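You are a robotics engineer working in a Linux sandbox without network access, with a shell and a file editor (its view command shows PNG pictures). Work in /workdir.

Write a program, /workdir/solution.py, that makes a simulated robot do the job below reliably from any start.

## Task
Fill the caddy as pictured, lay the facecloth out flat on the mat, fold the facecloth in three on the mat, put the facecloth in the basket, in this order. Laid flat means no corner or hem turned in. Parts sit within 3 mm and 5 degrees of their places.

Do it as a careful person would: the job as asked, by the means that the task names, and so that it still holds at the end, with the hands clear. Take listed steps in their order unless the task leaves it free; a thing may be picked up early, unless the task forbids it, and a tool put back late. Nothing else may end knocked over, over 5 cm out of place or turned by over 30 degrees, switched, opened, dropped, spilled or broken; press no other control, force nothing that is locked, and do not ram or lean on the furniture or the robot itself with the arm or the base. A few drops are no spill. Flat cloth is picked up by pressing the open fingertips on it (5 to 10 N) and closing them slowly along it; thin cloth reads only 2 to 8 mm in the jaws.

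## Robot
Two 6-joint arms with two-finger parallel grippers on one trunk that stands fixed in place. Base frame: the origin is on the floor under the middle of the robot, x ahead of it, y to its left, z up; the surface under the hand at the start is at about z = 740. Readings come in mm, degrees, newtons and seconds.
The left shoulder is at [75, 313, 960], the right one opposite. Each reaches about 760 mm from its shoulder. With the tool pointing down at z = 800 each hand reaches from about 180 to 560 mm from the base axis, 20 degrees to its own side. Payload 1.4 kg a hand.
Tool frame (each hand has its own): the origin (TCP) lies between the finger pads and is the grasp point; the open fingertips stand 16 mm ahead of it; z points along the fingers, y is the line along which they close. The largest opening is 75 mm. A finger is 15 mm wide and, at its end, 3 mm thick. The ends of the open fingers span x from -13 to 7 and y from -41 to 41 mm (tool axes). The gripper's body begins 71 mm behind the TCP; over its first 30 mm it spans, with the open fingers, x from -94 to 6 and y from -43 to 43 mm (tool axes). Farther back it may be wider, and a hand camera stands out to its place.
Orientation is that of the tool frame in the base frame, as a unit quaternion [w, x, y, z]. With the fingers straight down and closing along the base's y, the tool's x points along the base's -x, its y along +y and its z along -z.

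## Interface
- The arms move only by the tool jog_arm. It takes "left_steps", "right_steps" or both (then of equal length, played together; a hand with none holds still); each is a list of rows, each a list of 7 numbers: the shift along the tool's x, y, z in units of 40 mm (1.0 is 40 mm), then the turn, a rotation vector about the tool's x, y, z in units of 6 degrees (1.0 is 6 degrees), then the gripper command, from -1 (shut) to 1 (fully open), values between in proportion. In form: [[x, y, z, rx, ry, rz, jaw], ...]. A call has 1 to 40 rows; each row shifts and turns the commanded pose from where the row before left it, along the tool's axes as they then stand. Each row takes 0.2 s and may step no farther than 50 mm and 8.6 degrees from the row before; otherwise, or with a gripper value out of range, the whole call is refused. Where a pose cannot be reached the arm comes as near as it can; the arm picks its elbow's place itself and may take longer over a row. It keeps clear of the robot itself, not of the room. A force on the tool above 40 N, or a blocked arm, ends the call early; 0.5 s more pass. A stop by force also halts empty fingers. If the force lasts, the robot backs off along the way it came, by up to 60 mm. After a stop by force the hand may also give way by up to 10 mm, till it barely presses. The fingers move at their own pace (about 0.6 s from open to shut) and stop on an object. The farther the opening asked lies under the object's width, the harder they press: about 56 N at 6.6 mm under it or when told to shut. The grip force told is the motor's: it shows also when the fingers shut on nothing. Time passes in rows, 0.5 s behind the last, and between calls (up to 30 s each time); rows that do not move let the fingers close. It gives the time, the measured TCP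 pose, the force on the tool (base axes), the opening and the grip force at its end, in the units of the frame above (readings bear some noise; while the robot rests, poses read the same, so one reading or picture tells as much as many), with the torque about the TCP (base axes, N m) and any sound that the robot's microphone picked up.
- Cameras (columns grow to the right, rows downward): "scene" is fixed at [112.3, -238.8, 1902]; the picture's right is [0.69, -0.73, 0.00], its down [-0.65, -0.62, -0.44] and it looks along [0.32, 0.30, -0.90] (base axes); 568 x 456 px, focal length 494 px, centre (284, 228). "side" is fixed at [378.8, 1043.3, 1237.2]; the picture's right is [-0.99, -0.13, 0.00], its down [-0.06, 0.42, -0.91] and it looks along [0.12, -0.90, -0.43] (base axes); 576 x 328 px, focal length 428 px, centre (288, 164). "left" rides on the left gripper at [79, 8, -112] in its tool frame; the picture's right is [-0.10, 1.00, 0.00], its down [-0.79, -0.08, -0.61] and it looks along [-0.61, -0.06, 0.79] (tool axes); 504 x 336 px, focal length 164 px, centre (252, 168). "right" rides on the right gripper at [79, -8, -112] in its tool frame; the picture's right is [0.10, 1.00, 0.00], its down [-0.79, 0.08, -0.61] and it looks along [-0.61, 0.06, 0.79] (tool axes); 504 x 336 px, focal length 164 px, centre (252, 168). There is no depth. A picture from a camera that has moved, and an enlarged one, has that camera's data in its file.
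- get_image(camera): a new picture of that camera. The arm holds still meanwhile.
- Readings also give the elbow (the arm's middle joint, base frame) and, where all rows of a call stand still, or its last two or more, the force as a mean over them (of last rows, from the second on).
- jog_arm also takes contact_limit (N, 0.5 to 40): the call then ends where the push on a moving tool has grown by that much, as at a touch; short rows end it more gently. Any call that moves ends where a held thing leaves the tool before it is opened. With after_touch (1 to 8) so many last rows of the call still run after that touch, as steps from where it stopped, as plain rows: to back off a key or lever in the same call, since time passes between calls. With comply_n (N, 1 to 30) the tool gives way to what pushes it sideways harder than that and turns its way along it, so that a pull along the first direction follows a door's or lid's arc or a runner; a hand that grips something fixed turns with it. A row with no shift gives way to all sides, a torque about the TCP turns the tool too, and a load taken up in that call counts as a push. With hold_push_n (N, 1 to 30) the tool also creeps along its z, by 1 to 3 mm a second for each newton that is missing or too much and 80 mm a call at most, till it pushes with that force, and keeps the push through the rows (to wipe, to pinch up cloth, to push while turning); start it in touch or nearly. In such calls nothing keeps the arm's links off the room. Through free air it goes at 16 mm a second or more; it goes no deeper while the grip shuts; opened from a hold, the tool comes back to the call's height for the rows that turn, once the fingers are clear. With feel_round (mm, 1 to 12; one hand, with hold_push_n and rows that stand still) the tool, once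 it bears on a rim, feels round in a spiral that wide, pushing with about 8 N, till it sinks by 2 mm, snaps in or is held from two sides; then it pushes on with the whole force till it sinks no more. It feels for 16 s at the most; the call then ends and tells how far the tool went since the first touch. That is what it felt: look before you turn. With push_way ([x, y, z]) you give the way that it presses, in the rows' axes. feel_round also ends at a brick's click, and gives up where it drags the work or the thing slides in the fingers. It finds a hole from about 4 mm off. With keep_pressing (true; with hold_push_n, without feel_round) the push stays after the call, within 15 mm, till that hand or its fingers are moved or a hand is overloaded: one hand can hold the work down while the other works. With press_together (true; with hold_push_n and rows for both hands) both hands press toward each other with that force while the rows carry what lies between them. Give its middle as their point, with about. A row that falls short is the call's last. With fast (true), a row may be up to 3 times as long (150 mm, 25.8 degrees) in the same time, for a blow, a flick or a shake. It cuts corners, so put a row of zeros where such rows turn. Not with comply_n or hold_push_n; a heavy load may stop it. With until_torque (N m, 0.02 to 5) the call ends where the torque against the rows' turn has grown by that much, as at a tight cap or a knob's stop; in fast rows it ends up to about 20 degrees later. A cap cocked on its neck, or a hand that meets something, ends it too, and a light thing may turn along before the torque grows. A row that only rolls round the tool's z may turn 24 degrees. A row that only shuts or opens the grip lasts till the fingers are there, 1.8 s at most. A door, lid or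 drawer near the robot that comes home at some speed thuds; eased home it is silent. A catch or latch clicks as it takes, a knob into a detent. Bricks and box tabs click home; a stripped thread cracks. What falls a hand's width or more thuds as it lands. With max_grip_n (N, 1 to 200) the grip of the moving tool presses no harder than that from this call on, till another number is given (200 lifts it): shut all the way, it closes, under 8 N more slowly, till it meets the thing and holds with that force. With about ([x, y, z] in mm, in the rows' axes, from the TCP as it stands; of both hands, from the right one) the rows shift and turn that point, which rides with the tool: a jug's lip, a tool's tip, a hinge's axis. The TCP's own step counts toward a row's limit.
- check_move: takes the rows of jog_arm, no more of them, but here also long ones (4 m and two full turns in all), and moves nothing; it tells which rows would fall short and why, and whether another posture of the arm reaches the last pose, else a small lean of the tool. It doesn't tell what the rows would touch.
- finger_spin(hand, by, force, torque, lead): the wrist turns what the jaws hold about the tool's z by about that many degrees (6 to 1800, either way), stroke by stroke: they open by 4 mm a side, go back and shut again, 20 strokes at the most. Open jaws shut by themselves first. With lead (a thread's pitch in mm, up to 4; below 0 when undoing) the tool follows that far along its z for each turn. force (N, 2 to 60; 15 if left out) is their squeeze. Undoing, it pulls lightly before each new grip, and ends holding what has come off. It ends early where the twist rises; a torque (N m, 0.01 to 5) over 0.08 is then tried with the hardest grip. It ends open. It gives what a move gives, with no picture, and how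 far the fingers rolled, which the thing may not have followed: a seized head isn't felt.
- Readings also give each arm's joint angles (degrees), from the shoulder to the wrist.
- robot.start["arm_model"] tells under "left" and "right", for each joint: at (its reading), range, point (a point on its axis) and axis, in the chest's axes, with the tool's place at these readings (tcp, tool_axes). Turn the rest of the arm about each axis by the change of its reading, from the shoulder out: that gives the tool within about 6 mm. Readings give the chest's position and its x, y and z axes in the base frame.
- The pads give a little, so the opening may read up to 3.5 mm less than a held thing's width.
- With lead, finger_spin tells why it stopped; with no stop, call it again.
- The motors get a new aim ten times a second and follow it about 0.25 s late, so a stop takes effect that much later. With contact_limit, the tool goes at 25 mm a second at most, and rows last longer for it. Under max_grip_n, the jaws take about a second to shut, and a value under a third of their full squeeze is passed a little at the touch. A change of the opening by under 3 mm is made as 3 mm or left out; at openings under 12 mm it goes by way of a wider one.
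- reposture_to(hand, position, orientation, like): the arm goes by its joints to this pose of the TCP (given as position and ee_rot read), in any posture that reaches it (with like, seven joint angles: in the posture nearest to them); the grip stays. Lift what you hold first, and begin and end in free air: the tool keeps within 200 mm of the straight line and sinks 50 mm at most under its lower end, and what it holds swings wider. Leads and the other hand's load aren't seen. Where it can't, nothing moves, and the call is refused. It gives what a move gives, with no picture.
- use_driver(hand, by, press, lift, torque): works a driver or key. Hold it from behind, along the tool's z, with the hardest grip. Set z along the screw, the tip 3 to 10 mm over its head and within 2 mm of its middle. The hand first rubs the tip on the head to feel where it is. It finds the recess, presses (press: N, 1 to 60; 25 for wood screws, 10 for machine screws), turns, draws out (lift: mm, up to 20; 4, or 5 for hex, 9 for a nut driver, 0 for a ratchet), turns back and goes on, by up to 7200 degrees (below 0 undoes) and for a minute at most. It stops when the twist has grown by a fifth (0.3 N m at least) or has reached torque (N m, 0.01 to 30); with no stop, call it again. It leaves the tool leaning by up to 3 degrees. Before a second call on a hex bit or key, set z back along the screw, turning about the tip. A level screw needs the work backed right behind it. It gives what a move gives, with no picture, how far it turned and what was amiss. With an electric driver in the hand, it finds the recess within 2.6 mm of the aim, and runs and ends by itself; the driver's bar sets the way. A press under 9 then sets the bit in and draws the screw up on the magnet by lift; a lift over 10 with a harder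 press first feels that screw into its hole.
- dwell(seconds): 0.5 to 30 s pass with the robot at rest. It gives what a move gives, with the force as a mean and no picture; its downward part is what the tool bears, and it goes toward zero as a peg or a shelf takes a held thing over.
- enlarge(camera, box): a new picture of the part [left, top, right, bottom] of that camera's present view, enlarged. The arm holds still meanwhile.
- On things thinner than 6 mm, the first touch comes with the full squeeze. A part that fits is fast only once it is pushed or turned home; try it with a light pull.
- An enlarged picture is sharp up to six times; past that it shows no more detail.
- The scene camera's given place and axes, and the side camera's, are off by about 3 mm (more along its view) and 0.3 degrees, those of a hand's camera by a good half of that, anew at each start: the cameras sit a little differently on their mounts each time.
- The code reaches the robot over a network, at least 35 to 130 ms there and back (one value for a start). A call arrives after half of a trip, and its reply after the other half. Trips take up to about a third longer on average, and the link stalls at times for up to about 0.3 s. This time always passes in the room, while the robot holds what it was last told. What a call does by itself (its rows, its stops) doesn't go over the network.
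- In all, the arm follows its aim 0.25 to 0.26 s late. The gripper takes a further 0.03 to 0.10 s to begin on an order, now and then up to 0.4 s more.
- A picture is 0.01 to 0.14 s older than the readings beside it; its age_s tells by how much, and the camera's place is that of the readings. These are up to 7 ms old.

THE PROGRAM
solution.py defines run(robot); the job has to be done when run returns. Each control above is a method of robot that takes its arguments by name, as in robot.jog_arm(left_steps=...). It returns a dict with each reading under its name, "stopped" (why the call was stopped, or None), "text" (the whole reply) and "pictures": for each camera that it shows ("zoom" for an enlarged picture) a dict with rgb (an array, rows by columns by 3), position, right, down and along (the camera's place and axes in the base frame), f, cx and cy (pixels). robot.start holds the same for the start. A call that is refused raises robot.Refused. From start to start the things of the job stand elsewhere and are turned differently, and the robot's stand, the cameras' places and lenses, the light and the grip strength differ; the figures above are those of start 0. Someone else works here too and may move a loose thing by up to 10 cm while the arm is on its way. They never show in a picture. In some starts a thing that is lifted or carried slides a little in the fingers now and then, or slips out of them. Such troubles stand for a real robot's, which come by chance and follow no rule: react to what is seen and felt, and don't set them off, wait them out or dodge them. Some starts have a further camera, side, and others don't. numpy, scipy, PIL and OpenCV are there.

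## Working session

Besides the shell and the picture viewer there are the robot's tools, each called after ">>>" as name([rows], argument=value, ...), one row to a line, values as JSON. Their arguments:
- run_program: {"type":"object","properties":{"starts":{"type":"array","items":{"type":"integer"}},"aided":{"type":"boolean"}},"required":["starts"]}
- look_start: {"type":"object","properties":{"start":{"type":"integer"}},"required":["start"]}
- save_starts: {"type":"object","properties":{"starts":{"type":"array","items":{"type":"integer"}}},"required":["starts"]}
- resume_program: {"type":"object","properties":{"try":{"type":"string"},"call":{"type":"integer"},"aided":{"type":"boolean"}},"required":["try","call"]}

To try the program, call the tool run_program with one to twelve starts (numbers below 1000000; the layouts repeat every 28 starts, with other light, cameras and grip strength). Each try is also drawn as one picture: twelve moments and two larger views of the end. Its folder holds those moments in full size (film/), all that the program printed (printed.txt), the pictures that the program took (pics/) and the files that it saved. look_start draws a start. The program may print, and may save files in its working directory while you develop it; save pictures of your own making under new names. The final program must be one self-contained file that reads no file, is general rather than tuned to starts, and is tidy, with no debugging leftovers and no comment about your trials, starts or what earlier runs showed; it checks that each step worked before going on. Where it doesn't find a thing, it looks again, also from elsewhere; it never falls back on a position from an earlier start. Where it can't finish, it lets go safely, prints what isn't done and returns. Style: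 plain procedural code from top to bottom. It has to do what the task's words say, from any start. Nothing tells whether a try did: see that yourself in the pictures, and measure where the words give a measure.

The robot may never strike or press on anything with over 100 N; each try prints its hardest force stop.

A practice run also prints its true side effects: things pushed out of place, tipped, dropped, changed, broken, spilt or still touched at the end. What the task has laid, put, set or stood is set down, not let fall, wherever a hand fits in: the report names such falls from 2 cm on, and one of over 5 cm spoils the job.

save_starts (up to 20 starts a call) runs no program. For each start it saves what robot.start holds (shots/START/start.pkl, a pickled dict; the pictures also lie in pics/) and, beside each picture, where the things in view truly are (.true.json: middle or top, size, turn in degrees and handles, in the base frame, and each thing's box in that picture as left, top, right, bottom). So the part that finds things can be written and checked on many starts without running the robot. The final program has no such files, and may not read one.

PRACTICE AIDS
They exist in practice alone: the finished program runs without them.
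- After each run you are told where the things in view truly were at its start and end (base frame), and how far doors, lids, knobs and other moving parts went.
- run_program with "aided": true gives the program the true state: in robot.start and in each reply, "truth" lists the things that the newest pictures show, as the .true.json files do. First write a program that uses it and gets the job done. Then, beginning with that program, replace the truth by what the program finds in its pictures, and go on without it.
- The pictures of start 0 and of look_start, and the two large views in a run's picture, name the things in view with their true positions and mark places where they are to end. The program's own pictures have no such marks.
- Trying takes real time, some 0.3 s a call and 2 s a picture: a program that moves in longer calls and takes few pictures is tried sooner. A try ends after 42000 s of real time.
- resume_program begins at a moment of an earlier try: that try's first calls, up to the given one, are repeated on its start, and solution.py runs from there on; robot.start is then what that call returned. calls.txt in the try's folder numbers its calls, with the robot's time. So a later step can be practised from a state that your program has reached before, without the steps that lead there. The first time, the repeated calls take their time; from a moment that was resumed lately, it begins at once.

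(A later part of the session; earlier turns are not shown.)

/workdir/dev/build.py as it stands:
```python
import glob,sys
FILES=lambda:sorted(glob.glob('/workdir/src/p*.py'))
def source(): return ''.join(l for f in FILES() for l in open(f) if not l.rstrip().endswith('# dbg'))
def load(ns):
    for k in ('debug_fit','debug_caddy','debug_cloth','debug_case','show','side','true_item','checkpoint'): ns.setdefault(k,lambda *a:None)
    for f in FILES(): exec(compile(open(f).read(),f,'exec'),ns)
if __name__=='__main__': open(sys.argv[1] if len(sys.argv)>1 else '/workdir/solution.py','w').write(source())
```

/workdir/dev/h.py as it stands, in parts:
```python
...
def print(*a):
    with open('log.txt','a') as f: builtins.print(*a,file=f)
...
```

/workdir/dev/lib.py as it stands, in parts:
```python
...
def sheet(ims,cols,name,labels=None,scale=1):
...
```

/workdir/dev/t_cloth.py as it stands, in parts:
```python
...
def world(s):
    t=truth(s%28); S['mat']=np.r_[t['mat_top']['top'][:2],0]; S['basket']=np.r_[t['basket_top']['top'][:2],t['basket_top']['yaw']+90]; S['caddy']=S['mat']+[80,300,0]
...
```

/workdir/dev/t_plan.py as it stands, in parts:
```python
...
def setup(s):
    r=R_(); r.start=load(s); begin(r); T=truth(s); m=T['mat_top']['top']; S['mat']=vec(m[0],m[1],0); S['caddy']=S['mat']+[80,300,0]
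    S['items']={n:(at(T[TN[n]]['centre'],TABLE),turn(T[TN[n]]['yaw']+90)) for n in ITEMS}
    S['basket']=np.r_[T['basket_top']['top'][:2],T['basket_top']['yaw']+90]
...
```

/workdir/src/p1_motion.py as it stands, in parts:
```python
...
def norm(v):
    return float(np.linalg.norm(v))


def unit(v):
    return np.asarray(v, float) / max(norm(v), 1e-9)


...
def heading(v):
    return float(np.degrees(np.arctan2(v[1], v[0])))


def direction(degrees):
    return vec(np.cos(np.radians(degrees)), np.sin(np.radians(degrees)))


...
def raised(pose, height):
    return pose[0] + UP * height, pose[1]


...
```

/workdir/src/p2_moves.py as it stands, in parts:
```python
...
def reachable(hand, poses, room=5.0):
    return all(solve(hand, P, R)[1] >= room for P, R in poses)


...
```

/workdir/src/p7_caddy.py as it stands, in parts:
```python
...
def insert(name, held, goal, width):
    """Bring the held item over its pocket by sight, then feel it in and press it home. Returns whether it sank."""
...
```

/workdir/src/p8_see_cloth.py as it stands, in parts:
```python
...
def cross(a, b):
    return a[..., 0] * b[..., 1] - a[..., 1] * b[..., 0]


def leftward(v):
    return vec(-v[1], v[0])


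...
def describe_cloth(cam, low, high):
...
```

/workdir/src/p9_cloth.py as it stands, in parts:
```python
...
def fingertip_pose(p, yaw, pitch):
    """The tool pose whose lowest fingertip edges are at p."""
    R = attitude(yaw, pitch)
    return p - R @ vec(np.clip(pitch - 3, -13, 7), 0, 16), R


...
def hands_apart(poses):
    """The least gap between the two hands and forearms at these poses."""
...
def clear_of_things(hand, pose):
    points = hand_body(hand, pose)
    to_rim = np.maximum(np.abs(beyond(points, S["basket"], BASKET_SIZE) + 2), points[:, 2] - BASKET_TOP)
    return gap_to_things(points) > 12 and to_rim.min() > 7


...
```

```bash
cd /workdir && cat > dev/t_side.py <<'E'
import sys; sys.path.insert(0,'/workdir/dev')
from t_plan import *
import collections
mats=collections.Counter()
for s in range(28):
    setup(s); mats[tuple(S['mat'][:2])]+=1
print(dict(mats))
setup(0); print(S['arm']['left']['range'].tolist())
seen=set()
for s in range(28):
    setup(s); S['seated']=list(ITEMS); m=S['mat'][:2]
    if tuple(m) in seen: continue
    seen.add(tuple(m)); out=[]
    for facing in (90,-90,60,-60):
        u=direction(facing); c=m-[10,0]
        res=[]
        for hand in HANDS:
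            p=c-120*u+SIDE[hand]*118*leftward(u); ok=[]
            for tw in (0,15,30,45,60,75,90):
                yaw=facing-np.sign(facing)*tw
                for pitch in range(0,46,3):
                    pose=fingertip_pose(at(p,746),yaw,pitch)
                    if reachable(hand,[pose,raised(pose,50)],3) and clear_of_things(hand,pose): ok.append((tw,pitch,pose)); break
            res.append(ok)
        pairs=[(a[0]+b[0]+0.8*(a[1]+b[1]),a[:2],b[:2]) for a in res[0] for b in res[1] if hands_apart({'left':a[2],'right':b[2]})>40]
        out.append(f"{facing}:{min(pairs)[1:] if pairs else [[o[:2] for o in r[:1]] for r in res]}")
    print(m,*out)
E
python3 dev/t_side.py
```

```text
{(np.float64(470.0), np.float64(60.0)): 1, (np.float64(570.0), np.float64(-40.0)): 3, (np.float64(470.0), np.float64(-40.0)): 4, (np.float64(420.0), np.float64(10.0)): 1, (np.float64(470.0), np.float64(10.0)): 6, (np.float64(520.0), np.float64(60.0)): 3, (np.float64(470.0), np.float64(110.0)): 4, (np.float64(520.0), np.float64(10.0)): 2, (np.float64(570.0), np.float64(10.0)): 2, (np.float64(520.0), np.float64(-40.0)): 1, (np.float64(520.0), np.float64(110.0)): 1}
[[-148.0, 173.0], [-88.0, 118.0], [2.0, 175.0], [-88.0, 88.0], [2.0, 178.0], [-118.0, 118.0]]
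[470.  60.] 90:((30, 0), (0, 42)) -90:[[(45, 15)], [(90, 27)]] 60:((0, 0), (0, 0)) -60:((0, 0), (15, 0))
[570. -40.] 90:[[(90, 39)], [(45, 42)]] -90:[[(60, 42)], [(60, 27)]] 60:((0, 0), (0, 21)) -60:((15, 24), (0, 0))
[470. -40.] 90:[[(30, 0)], [(0, 27)]] -90:[[(45, 21)], [(30, 0)]] 60:((0, 0), (0, 0)) -60:((0, 0), (0, 0))
[420.  10.] 90:[[(45, 0)], [(0, 0)]] -90:[[(0, 0)], [(45, 0)]] 60:((15, 0), (0, 0)) -60:((0, 0), (15, 0))
[470.  10.] 90:((30, 0), (0, 33)) -90:[[(45, 18)], [(30, 0)]] 60:((0, 0), (0, 0)) -60:((0, 0), (0, 0))
[520.  60.] 90:((30, 0), (30, 39)) -90:[[(45, 27)], [(90, 36)]] 60:((0, 0), (0, 15)) -60:((0, 3), (0, 0))
[470. 110.] 90:((30, 0), (15, 36)) -90:[[(45, 12)], []] 60:((0, 0), (0, 9)) -60:((0, 0), (15, 0))
[520.  10.] 90:((30, 0), (30, 36)) -90:[[(45, 30)], [(75, 24)]] 60:((0, 0), (0, 9)) -60:((0, 6), (0, 0))
[570.  10.] 90:[[(75, 30)], [(45, 45)]] -90:[[(45, 42)], [(75, 42)]] 60:((0, 0), (0, 24)) -60:((15, 21), (0, 0))
[520. -40.] 90:[[(75, 45)], [(15, 42)]] -90:[[(45, 33)], [(30, 0)]] 60:((0, 0), (0, 3)) -60:((0, 12), (0, 0))
[520. 110.] 90:((15, 0), (45, 39)) -90:[[(45, 27)], []] 60:((0, 0), (0, 21)) -60:((0, 0), (0, 0))
```

```bash
cd /workdir && python3 - <<'E'
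import sys; sys.path.insert(0,'dev')
from lib import *
fs=['016_start118/s20','016_start118/s21','016_start120/s21','016_start116/s2[7-9]_held','016_start116/s30','016_start123/s*held']
g=[sorted(glob.glob(f'runs/{f}*.png')) for f in fs]; print([[x.split('/')[-1] for x in a] for a in g])
fs=[g[0][0],g[1][0],g[2][0],g[3][0],g[4][0],g[5][5]]
ims=[np.array(Image.open(f)) for f in fs]
sheet(ims,3,'v/a.png',[f[9:] for f in fs])
E
sed -n '/^PLAN dental/,/^PLAN dental/p' runs/016_start116/log.txt | grep -A4 -B3 "seated None" | cut -c1-140
```

```text
[['s20_held.png'], ['s21_search.png'], ['s21_held.png'], ['s27_held.png', 's28_held.png', 's29_held.png'], ['s30_held.png'], ['s06_held.png', 's07_held.png', 's12_held.png', 's13_held.png', 's17_held.png', 's18_held.png', 's21_held.png', 's22_held.png']]
  fits [1.0, 1.0, 1.0]
held 29 dental kit (array([503.6, 258.2, 743.9]), array([0.3, 0.9, 0. ])) 1.0
caddy fit [-0.19, 0.2, 0.05, 0.01, -0.0, -0.06] 11 48
seated None TRUE [ -1.   -1.  -22.5] tilt 0 yaw -90.0
  fits [1.0, 1.0, 1.0]
held 30 dental kit (array([504.2, 257.6, 745.5]), array([ 0.2,  0.7, -0.3])) 1.0
caddy fit [-1.02, 0.71, -0.75, -0.01, 0.01, 0.12] 9 50
seated None TRUE [ -1.   -1.  -22.5] tilt 0 yaw -90.0
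caddy [503.8 318.4   0.2]
search 31 dental kit (array([504.1, 256.9, 768. ]), array([0., 0., 4.])) 0.6
  fits [0.99, 0.99, 0.99]
held 32 dental kit (array([504.2, 259.5, 745.3]), array([0.4, 0.8, 0.3])) 0.99
caddy fit [-1.18, -1.0, -0.49, -0.01, 0.01, 0.0] 11 49
seated None TRUE [ -1.   -1.  -22.5] tilt 0 yaw -90.0
PLAN dental kit True 4 5 [503.3 258.7 746. ] True 369.7
```

View /workdir/v/a.png

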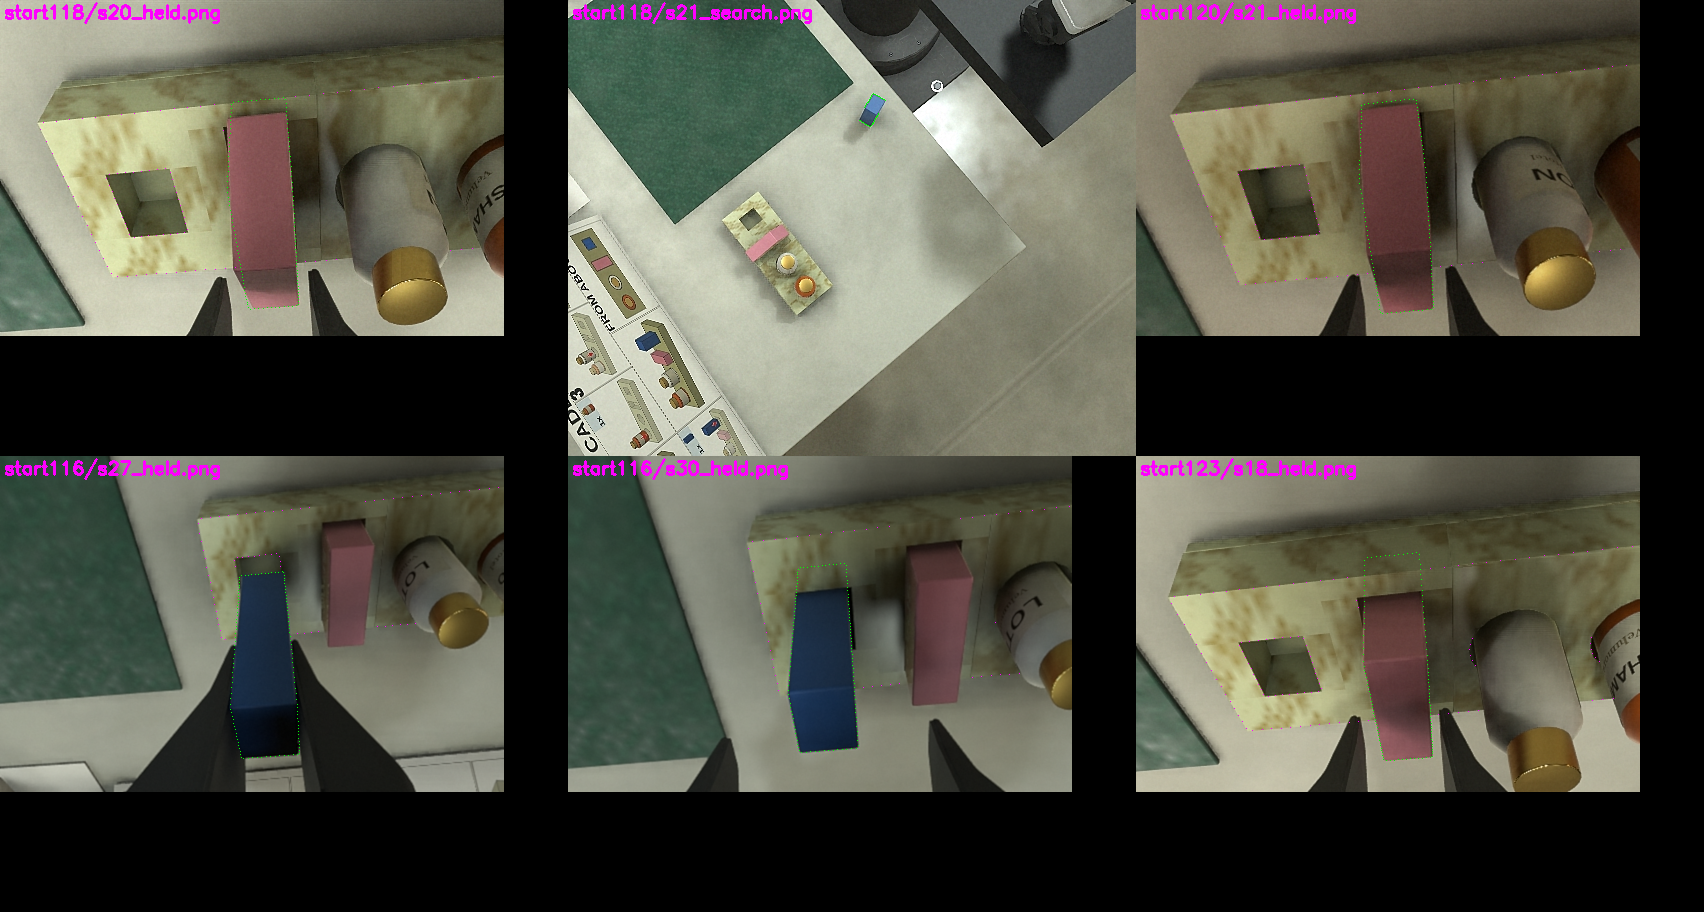

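```bash
cd /workdir && cp -r src dev/src_ctx4 && cat > dev/t_corner.py <<'E'
import sys,os,re,ast; sys.path.insert(0,'/workdir/dev')
from t_cloth import *
def looks(run):
    for d in sorted(glob.glob(f'/workdir/runs/{run}*')):
        s=int(d.split('start')[1].split('_')[0])
        for l in open(d+'/log.txt'):
            m=re.match(r'LOOK (\d+) \d+ [\d.]+ (\(.*\))',l)
            if m: yield s,int(m[1]),f'{d}/s{int(m[1]):02d}_cloth.pkl',ast.literal_eval(m[2])
def seen(s,f):
    world(s); c=pickle.load(open(f,'rb')); return c,describe_cloth(c,S['mat'][:2]-[280,750],S['mat'][:2]+[225,400])
if __name__=='__main__':
  for s,n,f,t in looks(sys.argv[1]):
    if t[1]<0.43 and n not in (27,31,24,40,32): continue
    c,cl=seen(s,f); out=[]
    for k in cl['corners']:
        ar=np.roll(cl['outline'],-k['index'],0)-k['point']
        mid=heading(unit(ar[70])+unit(ar[-70]))
        stray=max(np.abs(cross(ar[:80],direction(mid-45))).max(),np.abs(cross(ar[-80:],direction(mid+45))).max())
        d=np.linalg.norm(np.array(t[0])[:,:2]-k['point'],axis=1).min()
        out.append(f"{'T' if d<16 else 'f'}{heading(k['point']-cl['centre']):4.0f}:a{k['angle']:.0f} b{k['blunt']:.0f} s{stray:.0f}")
    print(s,n,t[1],' | '.join(out))
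E
python3 dev/t_corner.py 016
```

```text
112 31 0.37 f-113:a127 b2 s20 | f -48:a123 b4 s22 | f  31:a107 b4 s30 | T  79:a82 b3 s15
112 32 0.53 T -79:a96 b2 s11 | f -56:a110 b3 s17 | T  67:a63 b10 s15 | T 179:a92 b2 s3
112 33 0.97 T-135:a93 b2 s9 | T -52:a92 b2 s3 | T  41:a96 b1 s4 | T 133:a86 b3 s2
112 34 0.96 T-141:a90 b4 s5 | T -51:a92 b2 s3 | T  43:a93 b2 s4 | T 137:a108 b4 s12
112 37 0.64 f-139:a94 b4 s16 | f -60:a92 b5 s6 | T  28:a89 b3 s3 | T 127:a84 b9 s11 | f-155:a108 b9 s25
113 27 0.43 T -93:a103 b1 s8 | f -68:a103 b4 s11 | f  63:a52 b16 s21 | T 172:a92 b2 s3
113 28 0.96 f-145:a125 b4 s18 | T -51:a91 b2 s3 | T  43:a93 b2 s3 | T 135:a83 b4 s3
113 29 0.86 T-143:a102 b1 s8 | T -50:a90 b2 s2 | f  35:a79 b9 s5 | f 137:a100 b1 s8
113 30 0.86 T-148:a100 b0 s7 | T -49:a91 b3 s3 | f  36:a81 b8 s4 | f 136:a83 b5 s4
113 31 0.85 T-136:a92 b2 s4 | T -47:a92 b2 s3 | T  39:a88 b3 s14 | T 123:a90 b2 s10
113 32 0.88 T-134:a86 b4 s2 | T -41:a92 b3 s4 | T  55:a89 b3 s13 | T 134:a72 b7 s11
114 27 0.48 T -83:a94 b3 s12 | f -61:a114 b3 s16 | T  75:a43 b15 s24 | T-178:a91 b1 s2
114 28 0.77 T-131:a84 b4 s3 | f -71:a119 b2 s22 | T  25:a90 b3 s3 | T 130:a87 b3 s3
114 29 0.99 T-136:a90 b3 s3 | T -46:a91 b2 s3 | T  46:a90 b3 s3 | T 137:a92 b2 s3
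114 32 0.36 T-106:a81 b5 s3 | T -64:a97 b2 s7 | T  79:a93 b2 s4 | f 117:a85 b3 s2
115 24 0.3 T-144:a82 b4 s18 | T-112:a90 b4 s20 | f -77:a116 b4 s18 | T  88:a44 b3 s31
115 25 0.68 T-138:a94 b2 s6 | T -33:a115 b1 s12 | f 123:a116 b6 s26 | f 138:a106 b4 s18
115 26 0.8 T-147:a94 b7 s15 | T -45:a93 b2 s3 | f  41:a74 b6 s8 | T 122:a91 b3 s11
115 27 0.95 T-139:a89 b3 s4 | T -46:a94 b1 s3 | T  48:a89 b5 s13 | f 139:a107 b3 s12
115 28 0.96 T-141:a96 b1 s7 | T -47:a92 b2 s3 | T  49:a80 b5 s9 | T 137:a101 b2 s6
115 29 0.95 T-142:a85 b3 s4 | T -51:a93 b2 s4 | T  44:a90 b2 s3 | f 143:a120 b4 s19
115 30 0.87 f-149:a103 b3 s19 | T -49:a93 b2 s4 | T  49:a89 b2 s2 | f 155:a117 b2 s18
115 31 0.86 f-148:a106 b3 s19 | T -45:a94 b2 s4 | T  49:a76 b4 s5 | f 152:a116 b2 s18
116 40 0.36 T-101:a107 b3 s22 | f -73:a110 b4 s12 | T  82:a43 b21 s28 | T-141:a91 b2 s10
116 41 0.85 T-136:a91 b3 s4 | T -41:a93 b2 s4 | f  47:a89 b3 s2 | T 129:a79 b5 s13
116 42 0.99 T-135:a89 b3 s4 | T -44:a92 b3 s4 | T  49:a92 b3 s4 | T 138:a90 b1 s3
117 31 0.44 T -89:a93 b3 s8 | f -65:a105 b3 s13 | T  67:a49 b12 s29 | T 174:a91 b2 s3
117 32 0.72 T-130:a84 b3 s2 | f -70:a112 b3 s20 | T  29:a82 b6 s3 | T 128:a89 b2 s2
117 33 0.76 T-130:a86 b4 s6 | T -79:a94 b3 s5 | T  33:a80 b6 s3 | T 129:a85 b4 s3
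117 34 0.89 T-134:a91 b3 s4 | T -50:a89 b3 s3 | T  49:a85 b4 s3 | T 137:a94 b1 s3
117 35 0.97 T-135:a91 b3 s4 | T -45:a90 b3 s3 | T  48:a90 b3 s3 | T 138:a95 b2 s4
118 27 0.79 T-141:a87 b1 s2 | T -50:a81 b7 s7 | T  42:a98 b3 s6 | T 141:a78 b5 s10
118 28 0.86 T-151:a75 b5 s5 | T -55:a89 b3 s2 | T  43:a98 b4 s6 | T 137:a83 b4 s8
118 29 0.88 T -45:a97 b2 s5 | T  55:a93 b1 s4 | T 139:a67 b17 s9 | f-145:a99 b3 s7
118 30 0.86 f-144:a99 b2 s6 | T -42:a95 b3 s5 | T  55:a76 b5 s3 | T 140:a80 b10 s12
118 31 0.88 T -44:a97 b2 s4 | T  54:a79 b4 s3 | T 140:a85 b9 s10 | f-145:a111 b2 s12
118 32 0.89 f-146:a114 b3 s15 | T -43:a92 b2 s3 | T  55:a87 b3 s3 | T 151:a85 b6 s10
118 33 0.88 f-145:a112 b3 s14 | T -40:a93 b2 s4 | T  53:a71 b6 s5 | T 145:a73 b6 s11
118 34 0.47 f-157:a113 b2 s14 | T -33:a90 b3 s13 | T  85:a55 b13 s22
119 24 0.82 T-140:a90 b3 s3 | T -36:a90 b3 s3 | f  39:a92 b3 s4 | T 127:a88 b4 s10
119 25 0.84 T-134:a83 b4 s3 | T -35:a93 b1 s3 | f  43:a82 b6 s4 | T 134:a73 b7 s15
119 26 0.83 T-142:a96 b1 s4 | T -39:a92 b2 s2 | f  24:a143 b2 s36 | T  38:a98 b4 s10 | f 151:a121 b3 s21
119 27 0.84 T-141:a96 b1 s4 | T -40:a92 b2 s3 | T  41:a97 b4 s8 | f 152:a106 b3 s16
119 31 0.38 T -87:a92 b2 s9 | f -56:a113 b3 s18 | f  71:a80 b9 s19 | T-175:a119 b5 s12
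120 64 0.67 T-134:a142 b17 s22 | T -33:a90 b2 s2 | T  29:a93 b2 s9 | f  79:a126 b6 s35 | f 117:a112 b3 s32
120 70 0.59 f-131:a104 b2 s9 | T -81:a99 b2 s7 | T  43:a88 b3 s2 | T  90:a136 b4 s38 | f 117:a93 b3 s5
120 71 0.58 f-126:a88 b4 s5 | T -76:a96 b3 s6 | T  50:a90 b2 s3 | T  97:a119 b6 s34 | f 123:a91 b2 s6
121 24 0.53 T-174:a92 b2 s2 | T -83:a92 b4 s16 | f -58:a107 b4 s15 | T  73:a48 b19 s19
121 25 0.83 T-139:a88 b2 s2 | T -41:a88 b3 s3 | f  34:a82 b9 s6 | T 129:a84 b4 s10
121 26 0.87 T-136:a89 b3 s2 | T -41:a88 b4 s3 | f  37:a80 b5 s4 | T 133:a88 b2 s10
121 27 0.97 T-135:a87 b3 s2 | T -43:a92 b2 s3 | T  49:a95 b2 s4 | T 136:a97 b1 s5
122 26 0.83 T-133:a84 b4 s2 | T -33:a89 b2 s2 | f  43:a91 b7 s8 | T 129:a112 b4 s22
122 27 0.86 T-135:a84 b4 s3 | T -37:a91 b2 s3 | f  46:a85 b4 s3 | T 133:a93 b3 s14
122 28 0.95 T-133:a86 b3 s3 | T -40:a92 b2 s3 | T  53:a96 b2 s4 | T 138:a86 b3 s9
122 29 0.97 T-135:a86 b3 s2 | T -43:a90 b3 s2 | T  49:a96 b2 s5 | T 139:a85 b4 s7
122 32 0.36 T -99:a85 b9 s9 | T -74:a87 b6 s9 | T  76:a101 b2 s5 | T 115:a90 b4 s4
123 24 0.83 T-140:a90 b2 s2 | T -42:a90 b3 s3 | f  37:a107 b6 s19 | T  51:a106 b1 s20 | T 122:a89 b3 s8
123 25 0.92 T-135:a85 b3 s2 | T -45:a90 b3 s3 | T  47:a95 b3 s5 | T 131:a81 b4 s9
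123 26 0.95 T-135:a95 b2 s5 | T -45:a93 b1 s3 | T  48:a95 b2 s2 | T 135:a88 b3 s3
123 27 0.35 f-108:a104 b4 s6 | T -74:a100 b1 s6 | f  74:a95 b1 s6 | f 108:a99 b2 s6
```

```bash
cd /workdir && ls src dev && wc -l src/*.py && cat src/p1_motion.py src/p2_moves.py
```

```text
dev:
__pycache__
_all.py
base0.py
build.py
calfit.pkl
exp_cal.py
h.py
head.py
kin.py
lib.py
sh.py
shn.py
src_ctx3
src_ctx4
t_cal.py
t_cloth.py
t_col.py
t_corner.py
t_fit.py
t_fr2.py
t_fric.py
t_geo.py
t_items.py
t_model.py
t_neg.py
t_one.py
t_plan.py
t_plan_cloth.py
t_reach.py
t_scene.py
t_side.py
t_stiff.py
t_wick.py
top.py

src:
__pycache__
p1_motion.py
p2_moves.py
p3_vision.py
p4_world.py
p5_items.py
p6_plan.py
p7_caddy.py
p8_see_cloth.py
p9_cloth.py
pz_run.py
  139 src/p1_motion.py
  232 src/p2_moves.py
  141 src/p3_vision.py
  246 src/p4_world.py
  176 src/p5_items.py
  158 src/p6_plan.py
  267 src/p7_caddy.py
  157 src/p8_see_cloth.py
  319 src/p9_cloth.py
   42 src/pz_run.py
 1877 total
"""Fill the toiletry caddy, lay the facecloth flat, fold it in three and put it in the basket."""
import cv2
import numpy as np
from scipy import ndimage
from scipy.optimize import least_squares
from scipy.spatial.transform import Rotation

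HANDS = ("left", "right")
SIDE = {"left": 1, "right": -1}
JOINTS = [0, 1, 3, 4, 5, 6]                 # the third reading belongs to no real joint
TABLE = 740.0
UP = np.array([0.0, 0.0, 1.0])
TIP = np.array([-3.0, 0.0, 16.0])           # middle of the fingertips, tool frame

S = {}                                      # the robot, its last reply and what has been learnt


# ---------------------------------------------------------------- geometry

def vec(*values):
    return np.array(values, float)


def norm(v):
    return float(np.linalg.norm(v))


def unit(v):
    return np.asarray(v, float) / max(norm(v), 1e-9)


def at(xy, z):
    return vec(xy[0], xy[1], z)


def rot(v):
    return Rotation.from_rotvec(v).as_matrix()


def rotvec(R):
    return Rotation.from_matrix(R).as_rotvec()


def turn(degrees):
    return rot(UP * np.radians(degrees))


def heading(v):
    return float(np.degrees(np.arctan2(v[1], v[0])))


def direction(degrees):
    return vec(np.cos(np.radians(degrees)), np.sin(np.radians(degrees)))


def wrap(degrees, period=360.0):
    return (degrees + period / 2) % period - period / 2


def attitude(yaw, pitch=0.0, roll=0.0):
    """Fingers down, then leaning by pitch toward the heading yaw; they close across that heading."""
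    return turn(yaw) @ rot([0, -np.radians(pitch), 0]) @ rot([np.radians(roll), 0, 0]) @ np.diag([-1.0, 1.0, -1.0])


def yaw_of(pose):
    return wrap(heading(pose[1][:, 1]) - 90)


def pitch_of(pose):
    return float(np.degrees(np.arccos(np.clip(-pose[1][2, 2], -1, 1))))


def combined(a, b):
    return a[0] + a[1] @ b[0], a[1] @ b[1]


def inverted(a):
    return -a[1].T @ a[0], a[1].T


def raised(pose, height):
    return pose[0] + UP * height, pose[1]


def from_shoulder(hand, p):
    return vec(p[0], p[1]) - S["arm"][hand]["points"][0][:2]


# ---------------------------------------------------------------- arm model

def load_arm(start, hand):
    model = start["arm_model"][hand]
    chest = np.array(start["chest position"])
    return {"at": np.array(model["at"])[JOINTS], "range": np.array(model["range"])[JOINTS],
            "points": np.array(model["point"])[JOINTS] + chest,
            "axes": np.array([unit(model["axis"][j]) for j in JOINTS]),
            "tcp": np.array(model["tcp"]) + chest,
            "tool": Rotation.from_matrix(np.array(model["tool_axes"]).T).as_matrix()}


def forward(hand, q):
    """Tool position and orientation at the joint angles q, and each joint's axis and a point on it."""
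    arm = S["arm"][hand]
    turns = rot(arm["axes"] * np.radians(q - arm["at"])[:, None])
    R, t, axes, points = np.eye(3), np.zeros(3), [], []
    for axis, point, Q in zip(arm["axes"], arm["points"], turns):
        axes.append(R @ axis)
        points.append(R @ point + t)
        t, R = t + R @ (point - Q @ point), R @ Q
    return R @ arm["tcp"] + t, R @ arm["tool"], np.array(axes), np.array(points)


def inverse(hand, P, R, q=None):
    """Joint angles for a tool pose, and the room (degrees) to the joint limits and to a straight elbow.

    Out of reach, the room is below 0 and the angles are those that come nearest.
    """
    low, high = S["arm"][hand]["range"].T
    low = np.maximum(low, [-180, -180, 15, -180, -180, -180])
    if q is None:
        q = vec(-SIDE[hand] * heading(from_shoulder(hand, P)), 35, 75, 50, 90, 0)
    best, least, damping = q, np.inf, 20.0
    for _ in range(30):
        p, r, axes, points = forward(hand, q)
        error = np.r_[P - p, 200 * rotvec(R @ r.T)]
        if norm(error) < 0.02:
            return q, float(np.minimum((q - low) * [1, 1, 0.25, 1, 1, 1], high - q).min())
        if norm(error) < least:
            if least - norm(error) < 0.002:
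                break
            best, least, left, damping = q, norm(error), error, max(20.0, damping / 4)
            J = np.r_[np.cross(axes, p - points).T, 200 * axes.T]
            pull = J.T @ left
            J = J * ~(((q <= low) & (pull < 0)) | ((q >= high) & (pull > 0)))
        else:
            damping *= 10
        step = np.degrees(np.linalg.solve(J.T @ J + damping * np.eye(6), J.T @ left))
        q = np.clip(best + step * min(1, 25 / max(1e-9, np.abs(step).max())), low, high)
    return best, -0.01 - least


# ---------------------------------------------------------------- where the hands truly are

# What lies between the readings and the truth: joint offsets, shift and tilt of the arm's base,
# shift and tilt of the hand camera on its mount.
ERROR_MEAN = np.r_[np.zeros(10), -1.0, np.zeros(6)]
ERROR_SPREAD = vec(0.7, 1.2, 1.2, 1.8, 1.8, 1.8, 7, 4, 4, 0.25, 0.4, 1.7, 1.7, 1.7, 0.2, 0.2, 0.2)
CAMERA_MOUNT = vec(79, 0, -112)
FRICTION = vec(0.22, 0.85, 0.6, 0.65, 0.55, 0.55)       # degrees by which each joint trails its command


def angles(hand):
    """The joint angles, refined by the finer reading of the TCP's position."""
    q = np.array(S["reply"][hand + "_joint angles"])[JOINTS]
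    P, _, axes, points = forward(hand, q)
    lever = np.radians(np.cross(axes, P - points)).T
    return q + lever.T @ np.linalg.solve(lever @ lever.T + 16 * np.eye(3), S["reply"][hand + "_position"] - P)


def reading(hand):
    return forward(hand, angles(hand))[:2]


def opening(hand):
    return S["reply"][hand + "_grip_width"]


def error_terms(hand, q, camera=False):
    """How each error shifts (mm) and turns (degrees) the tool, or its camera, about the TCP."""
    P, R, axes, points = forward(hand, q)

    def turning(about, pivots):
        return np.r_[np.radians(np.cross(about, P - pivots)).T, about.T]

    def shifting(ways):
        return np.r_[ways, np.zeros((3, 3))]

    mount = np.c_[shifting(R), turning(R.T, P + R @ CAMERA_MOUNT)]
    return np.c_[turning(axes, points), shifting(np.eye(3)), turning(np.eye(3)[:2], points[0]), mount * camera]


def hand_error(hand, q, camera=False):
    information, weighted = S["errors"][hand]
    return error_terms(hand, q, camera) @ np.linalg.solve(information, weighted)


def learn_error(hand, q, seen, covariance):
    terms = error_terms(hand, q, camera=True)
    weight = np.linalg.inv(covariance + np.diag([0.8] * 3 + [0.15] * 3) ** 2)
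    information, weighted = S["errors"][hand]
    S["errors"][hand] = information + terms.T @ weight @ terms, weighted + terms.T @ weight @ seen


def tool_pose(hand):
    P, R = reading(hand)
    error = hand_error(hand, angles(hand))
    return P + error[:3], rot(np.radians(error[3:])) @ R


def solve(hand, P, R, q=None):
    """The joint readings at which the tool truly has this pose, and the room to the joint limits."""
    q, room = inverse(hand, P, R, q)
    for _ in range(2):
        error = hand_error(hand, q)
        q, room = inverse(hand, P - error[:3], rot(-np.radians(error[3:])) @ R, q)
    return q, room


def reachable(hand, poses, room=5.0):
    return all(solve(hand, P, R)[1] >= room for P, R in poses)


# ---------------------------------------------------------------- moving

def begin(robot):
    S.clear()
    S.update(robot=robot, start=robot.start, reply=robot.start, arm={}, errors={}, aim={}, jaw={},
             mat=None, caddy=None, basket=None, items={}, seated=[])
    for hand in HANDS:
        S["arm"][hand] = load_arm(robot.start, hand)
        S["errors"][hand] = np.diag(ERROR_SPREAD ** -2), ERROR_MEAN / ERROR_SPREAD ** 2
        S["aim"][hand] = angles(hand)
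        S["jaw"][hand] = 75.0


def send(tracks, jaws=None, ease=False, **options):
    """Play rows that lead each hand through its list of joint aims. Returns why it stopped early, or None.

    The fingers get their new opening at once or, with ease, little by little.
    """
    before = dict(S["jaw"])
    S["jaw"].update(jaws or {})
    count = max(len(track) for track in tracks.values())
    for first in range(0, count, 40):
        steps, played = {}, {}
        for hand, track in tracks.items():
            played[hand] = [S["aim"][hand]] + list(track[first:first + 40])
            poses = [forward(hand, q)[:2] for q in played[hand]]
            widths = np.linspace(before[hand] if ease else S["jaw"][hand], S["jaw"][hand], count + 1)[first + 1:]
            steps[hand + "_steps"] = [[*map(float, R0.T @ (P1 - P0) / 40), *map(float, np.degrees(rotvec(R0.T @ R1)) / 6),
                                       float(np.clip(width / 37.5 - 1, -1, 1))]
                                      for (P0, R0), (P1, R1), width in zip(poses, poses[1:], widths)]
        S["reply"] = S["robot"].jog_arm(**steps, **options)
        stopped = S["reply"]["stopped"]
        for hand, track in played.items():
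            if not stopped and norm(forward(hand, track[-1])[0] - reading(hand)[0]) > 45:
                stopped = "fell short"
                print("FELL SHORT", [line for line in S["reply"]["text"].split("\n") if ": [" not in line])  # dbg
        if stopped: print("STOPPED", S["reply"]["clock"], stopped[:150], count, {h: (reading(h)[0], angles(h), S["reply"][h + "_wrist_force"], np.array(t)[-12::3].round().tolist()) for h, t in played.items()})  # dbg
        for hand, track in played.items():
            S["aim"][hand] = angles(hand) if stopped else track[-1]
        if stopped:
            return stopped
    return None


def between(hand, q0, q1, count, straight):
    """Joint aims from q0 to q1, with the tool on a straight line if asked and possible, else with the joints turning evenly."""
    shares = np.arange(1, count + 1) / count
    even = [q0 + s * (q1 - q0) for s in shares]
    if not straight:
        return even
    (P0, R0), (P1, R1) = forward(hand, q0)[:2], forward(hand, q1)[:2]
    line = [inverse(hand, P0 + s * (P1 - P0), R0 @ rot(s * rotvec(R0.T @ R1)), q) for s, q in zip(shares, even)]
    return [q for q, _ in line] if min(room for _, room in line) > -15 else even


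def row_length(hand, track, speed):
    poses = [forward(hand, q)[:2] for q in track]
    return max(max(norm(P1 - P0) / min(48, speed * 0.2), np.degrees(norm(rotvec(R0.T @ R1))) / 8.3)
               for (P0, R0), (P1, R1) in zip(poses, poses[1:]))


def move_joints(goals, jaws=None, speed=240, straight=True, still=0, **options):
    """Take the hands through equally long lists of joint aims, in step with each other."""
    tracks = {hand: [S["aim"][hand]] for hand in goals}
    for leg in zip(*goals.values()):
        count, length = 1, 2.0
        while length > 1:
            parts = {hand: [tracks[hand][-1]] + between(hand, tracks[hand][-1], q, count, straight)
                     for hand, q in zip(goals, leg)}
            length = max(row_length(hand, part, speed) for hand, part in parts.items())
            if length > 1 and count > 60:
                straight = False
            count = int(np.ceil(count * length))
        for hand, part in parts.items():
            tracks[hand] += part[1:]
    return send({hand: track[1:] + track[-1:] * still for hand, track in tracks.items()}, jaws, **options)


def move(paths, jaws=None, **options):
    """Take the hands through equally long lists of true tool poses."""
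    return move_joints({hand: [solve(hand, P, R)[0] for P, R in path] for hand, path in paths.items()}, jaws, **options)


def grip(jaws, rows=1, **options):
    return send({hand: [S["aim"][hand]] * rows for hand in jaws}, jaws, **options)


def press(hand, force, rows, **options):
    """Let the tool creep straight down till it pushes with this force."""
    return grip({hand: S["jaw"][hand]}, rows, hold_push_n=force, push_way=(reading(hand)[1].T @ -UP).tolist(), **options)


def renew_aim(hand, q):
    """Give the arm an absolute aim, since a call that presses shifts the aim by an amount that is not told."""
    P, R = forward(hand, q)[:2]
    try:
        S["reply"] = S["robot"].reposture_to(hand=hand, position=P.tolist(), like=list(S["reply"][hand + "_joint angles"]),
                                             orientation=np.roll(Rotation.from_matrix(R).as_quat(), 1).tolist())
        S["aim"][hand] = q
    except S["robot"].Refused:
        print("REPOSTURE REFUSED", hand, P)  # dbg
        S["aim"][hand] = angles(hand)


def creep(goals, point=np.zeros(3), insist=False, speed=60):
    """One short step to true tool poses, each joint led by its friction; point (tool frame) is kept exact.

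    With insist, a joint that has stuck short of its goal is led farther than before.
    """
    aims = {}
    for hand, (P, R) in goals.items():
        q, aim = angles(hand), S["aim"][hand]
        gap = np.clip(solve(hand, P, R, q)[0] - q, -15, 15)
        p, r, axes, points = forward(hand, q)
        lever = np.cross(axes, p + r @ point - points).T
        idle = np.where(np.abs(gap) < [0, 0, 0, 0.4, 0.4, 0.4], gap, 0)
        gap = gap - idle
        gap[:3] += np.linalg.lstsq(lever[:, :3], lever @ idle, rcond=0.05)[0]
        way = np.sign(gap) * (np.abs(gap) > [0.05, 0.08, 0.12, 0, 0, 0])
        lead = np.abs(gap) + 0.7 * FRICTION
        if insist:
            lead = np.maximum(lead, way * (aim - q) + np.minimum(np.abs(gap), 0.4 * FRICTION))
        aims[hand] = [np.where(way != 0, q + way * lead, aim)]
    return move_joints(aims, speed=speed, straight=False)


def settle(goals, tolerance=1.5, tries=4, point=np.zeros(3)):
    """Creep until every hand is at its goal. Returns whether they all are."""
    for attempt in range(tries + 1):
        off = {}
        for hand, (P, R) in goals.items():
            p, r = tool_pose(hand)
            if norm(P + R @ point - p - r @ point) > tolerance or np.degrees(norm(rotvec(R @ r.T))) > 1.2:
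                off[hand] = P, R
        if not off or attempt == tries or creep(off, point, insist=attempt > 0):
            return not off


def rise(hands, height, **options):
    """Straight up to this height, the fingers leaning outward as far as the arm needs."""
    paths = {}
    for hand in hands:
        P, R = tool_pose(hand)
        if P[2] < height - 10:
            out = unit(from_shoulder(hand, P))
            choices = [(at(P[:2] - back * out, height), rot(np.radians(lean) * vec(out[1], -out[0], 0)) @ R)
                       for back in (0, 20, 40, 80) for lean in (0, 5, 10, 20, 30)]
            paths[hand] = [next((pose for pose in choices if reachable(hand, [pose], 2)), choices[-1])]
    return move(paths, **options) if paths else None


def park(hands=HANDS):
    """Swing the hands out to the sides, where they hide nothing from the scene camera."""
    rise(hands, 880)
    rest = vec(-75, 5, 104, 62, 90, 0)
    away = [hand for hand in hands if np.abs(S["aim"][hand] - rest).max() > 5]
    if away:
        move_joints({hand: [np.r_[S["aim"][hand][0] - 15, rest[1:]], rest] if S["aim"][hand][0] > -40 else [rest] * 2
                     for hand in away}, straight=False)
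```

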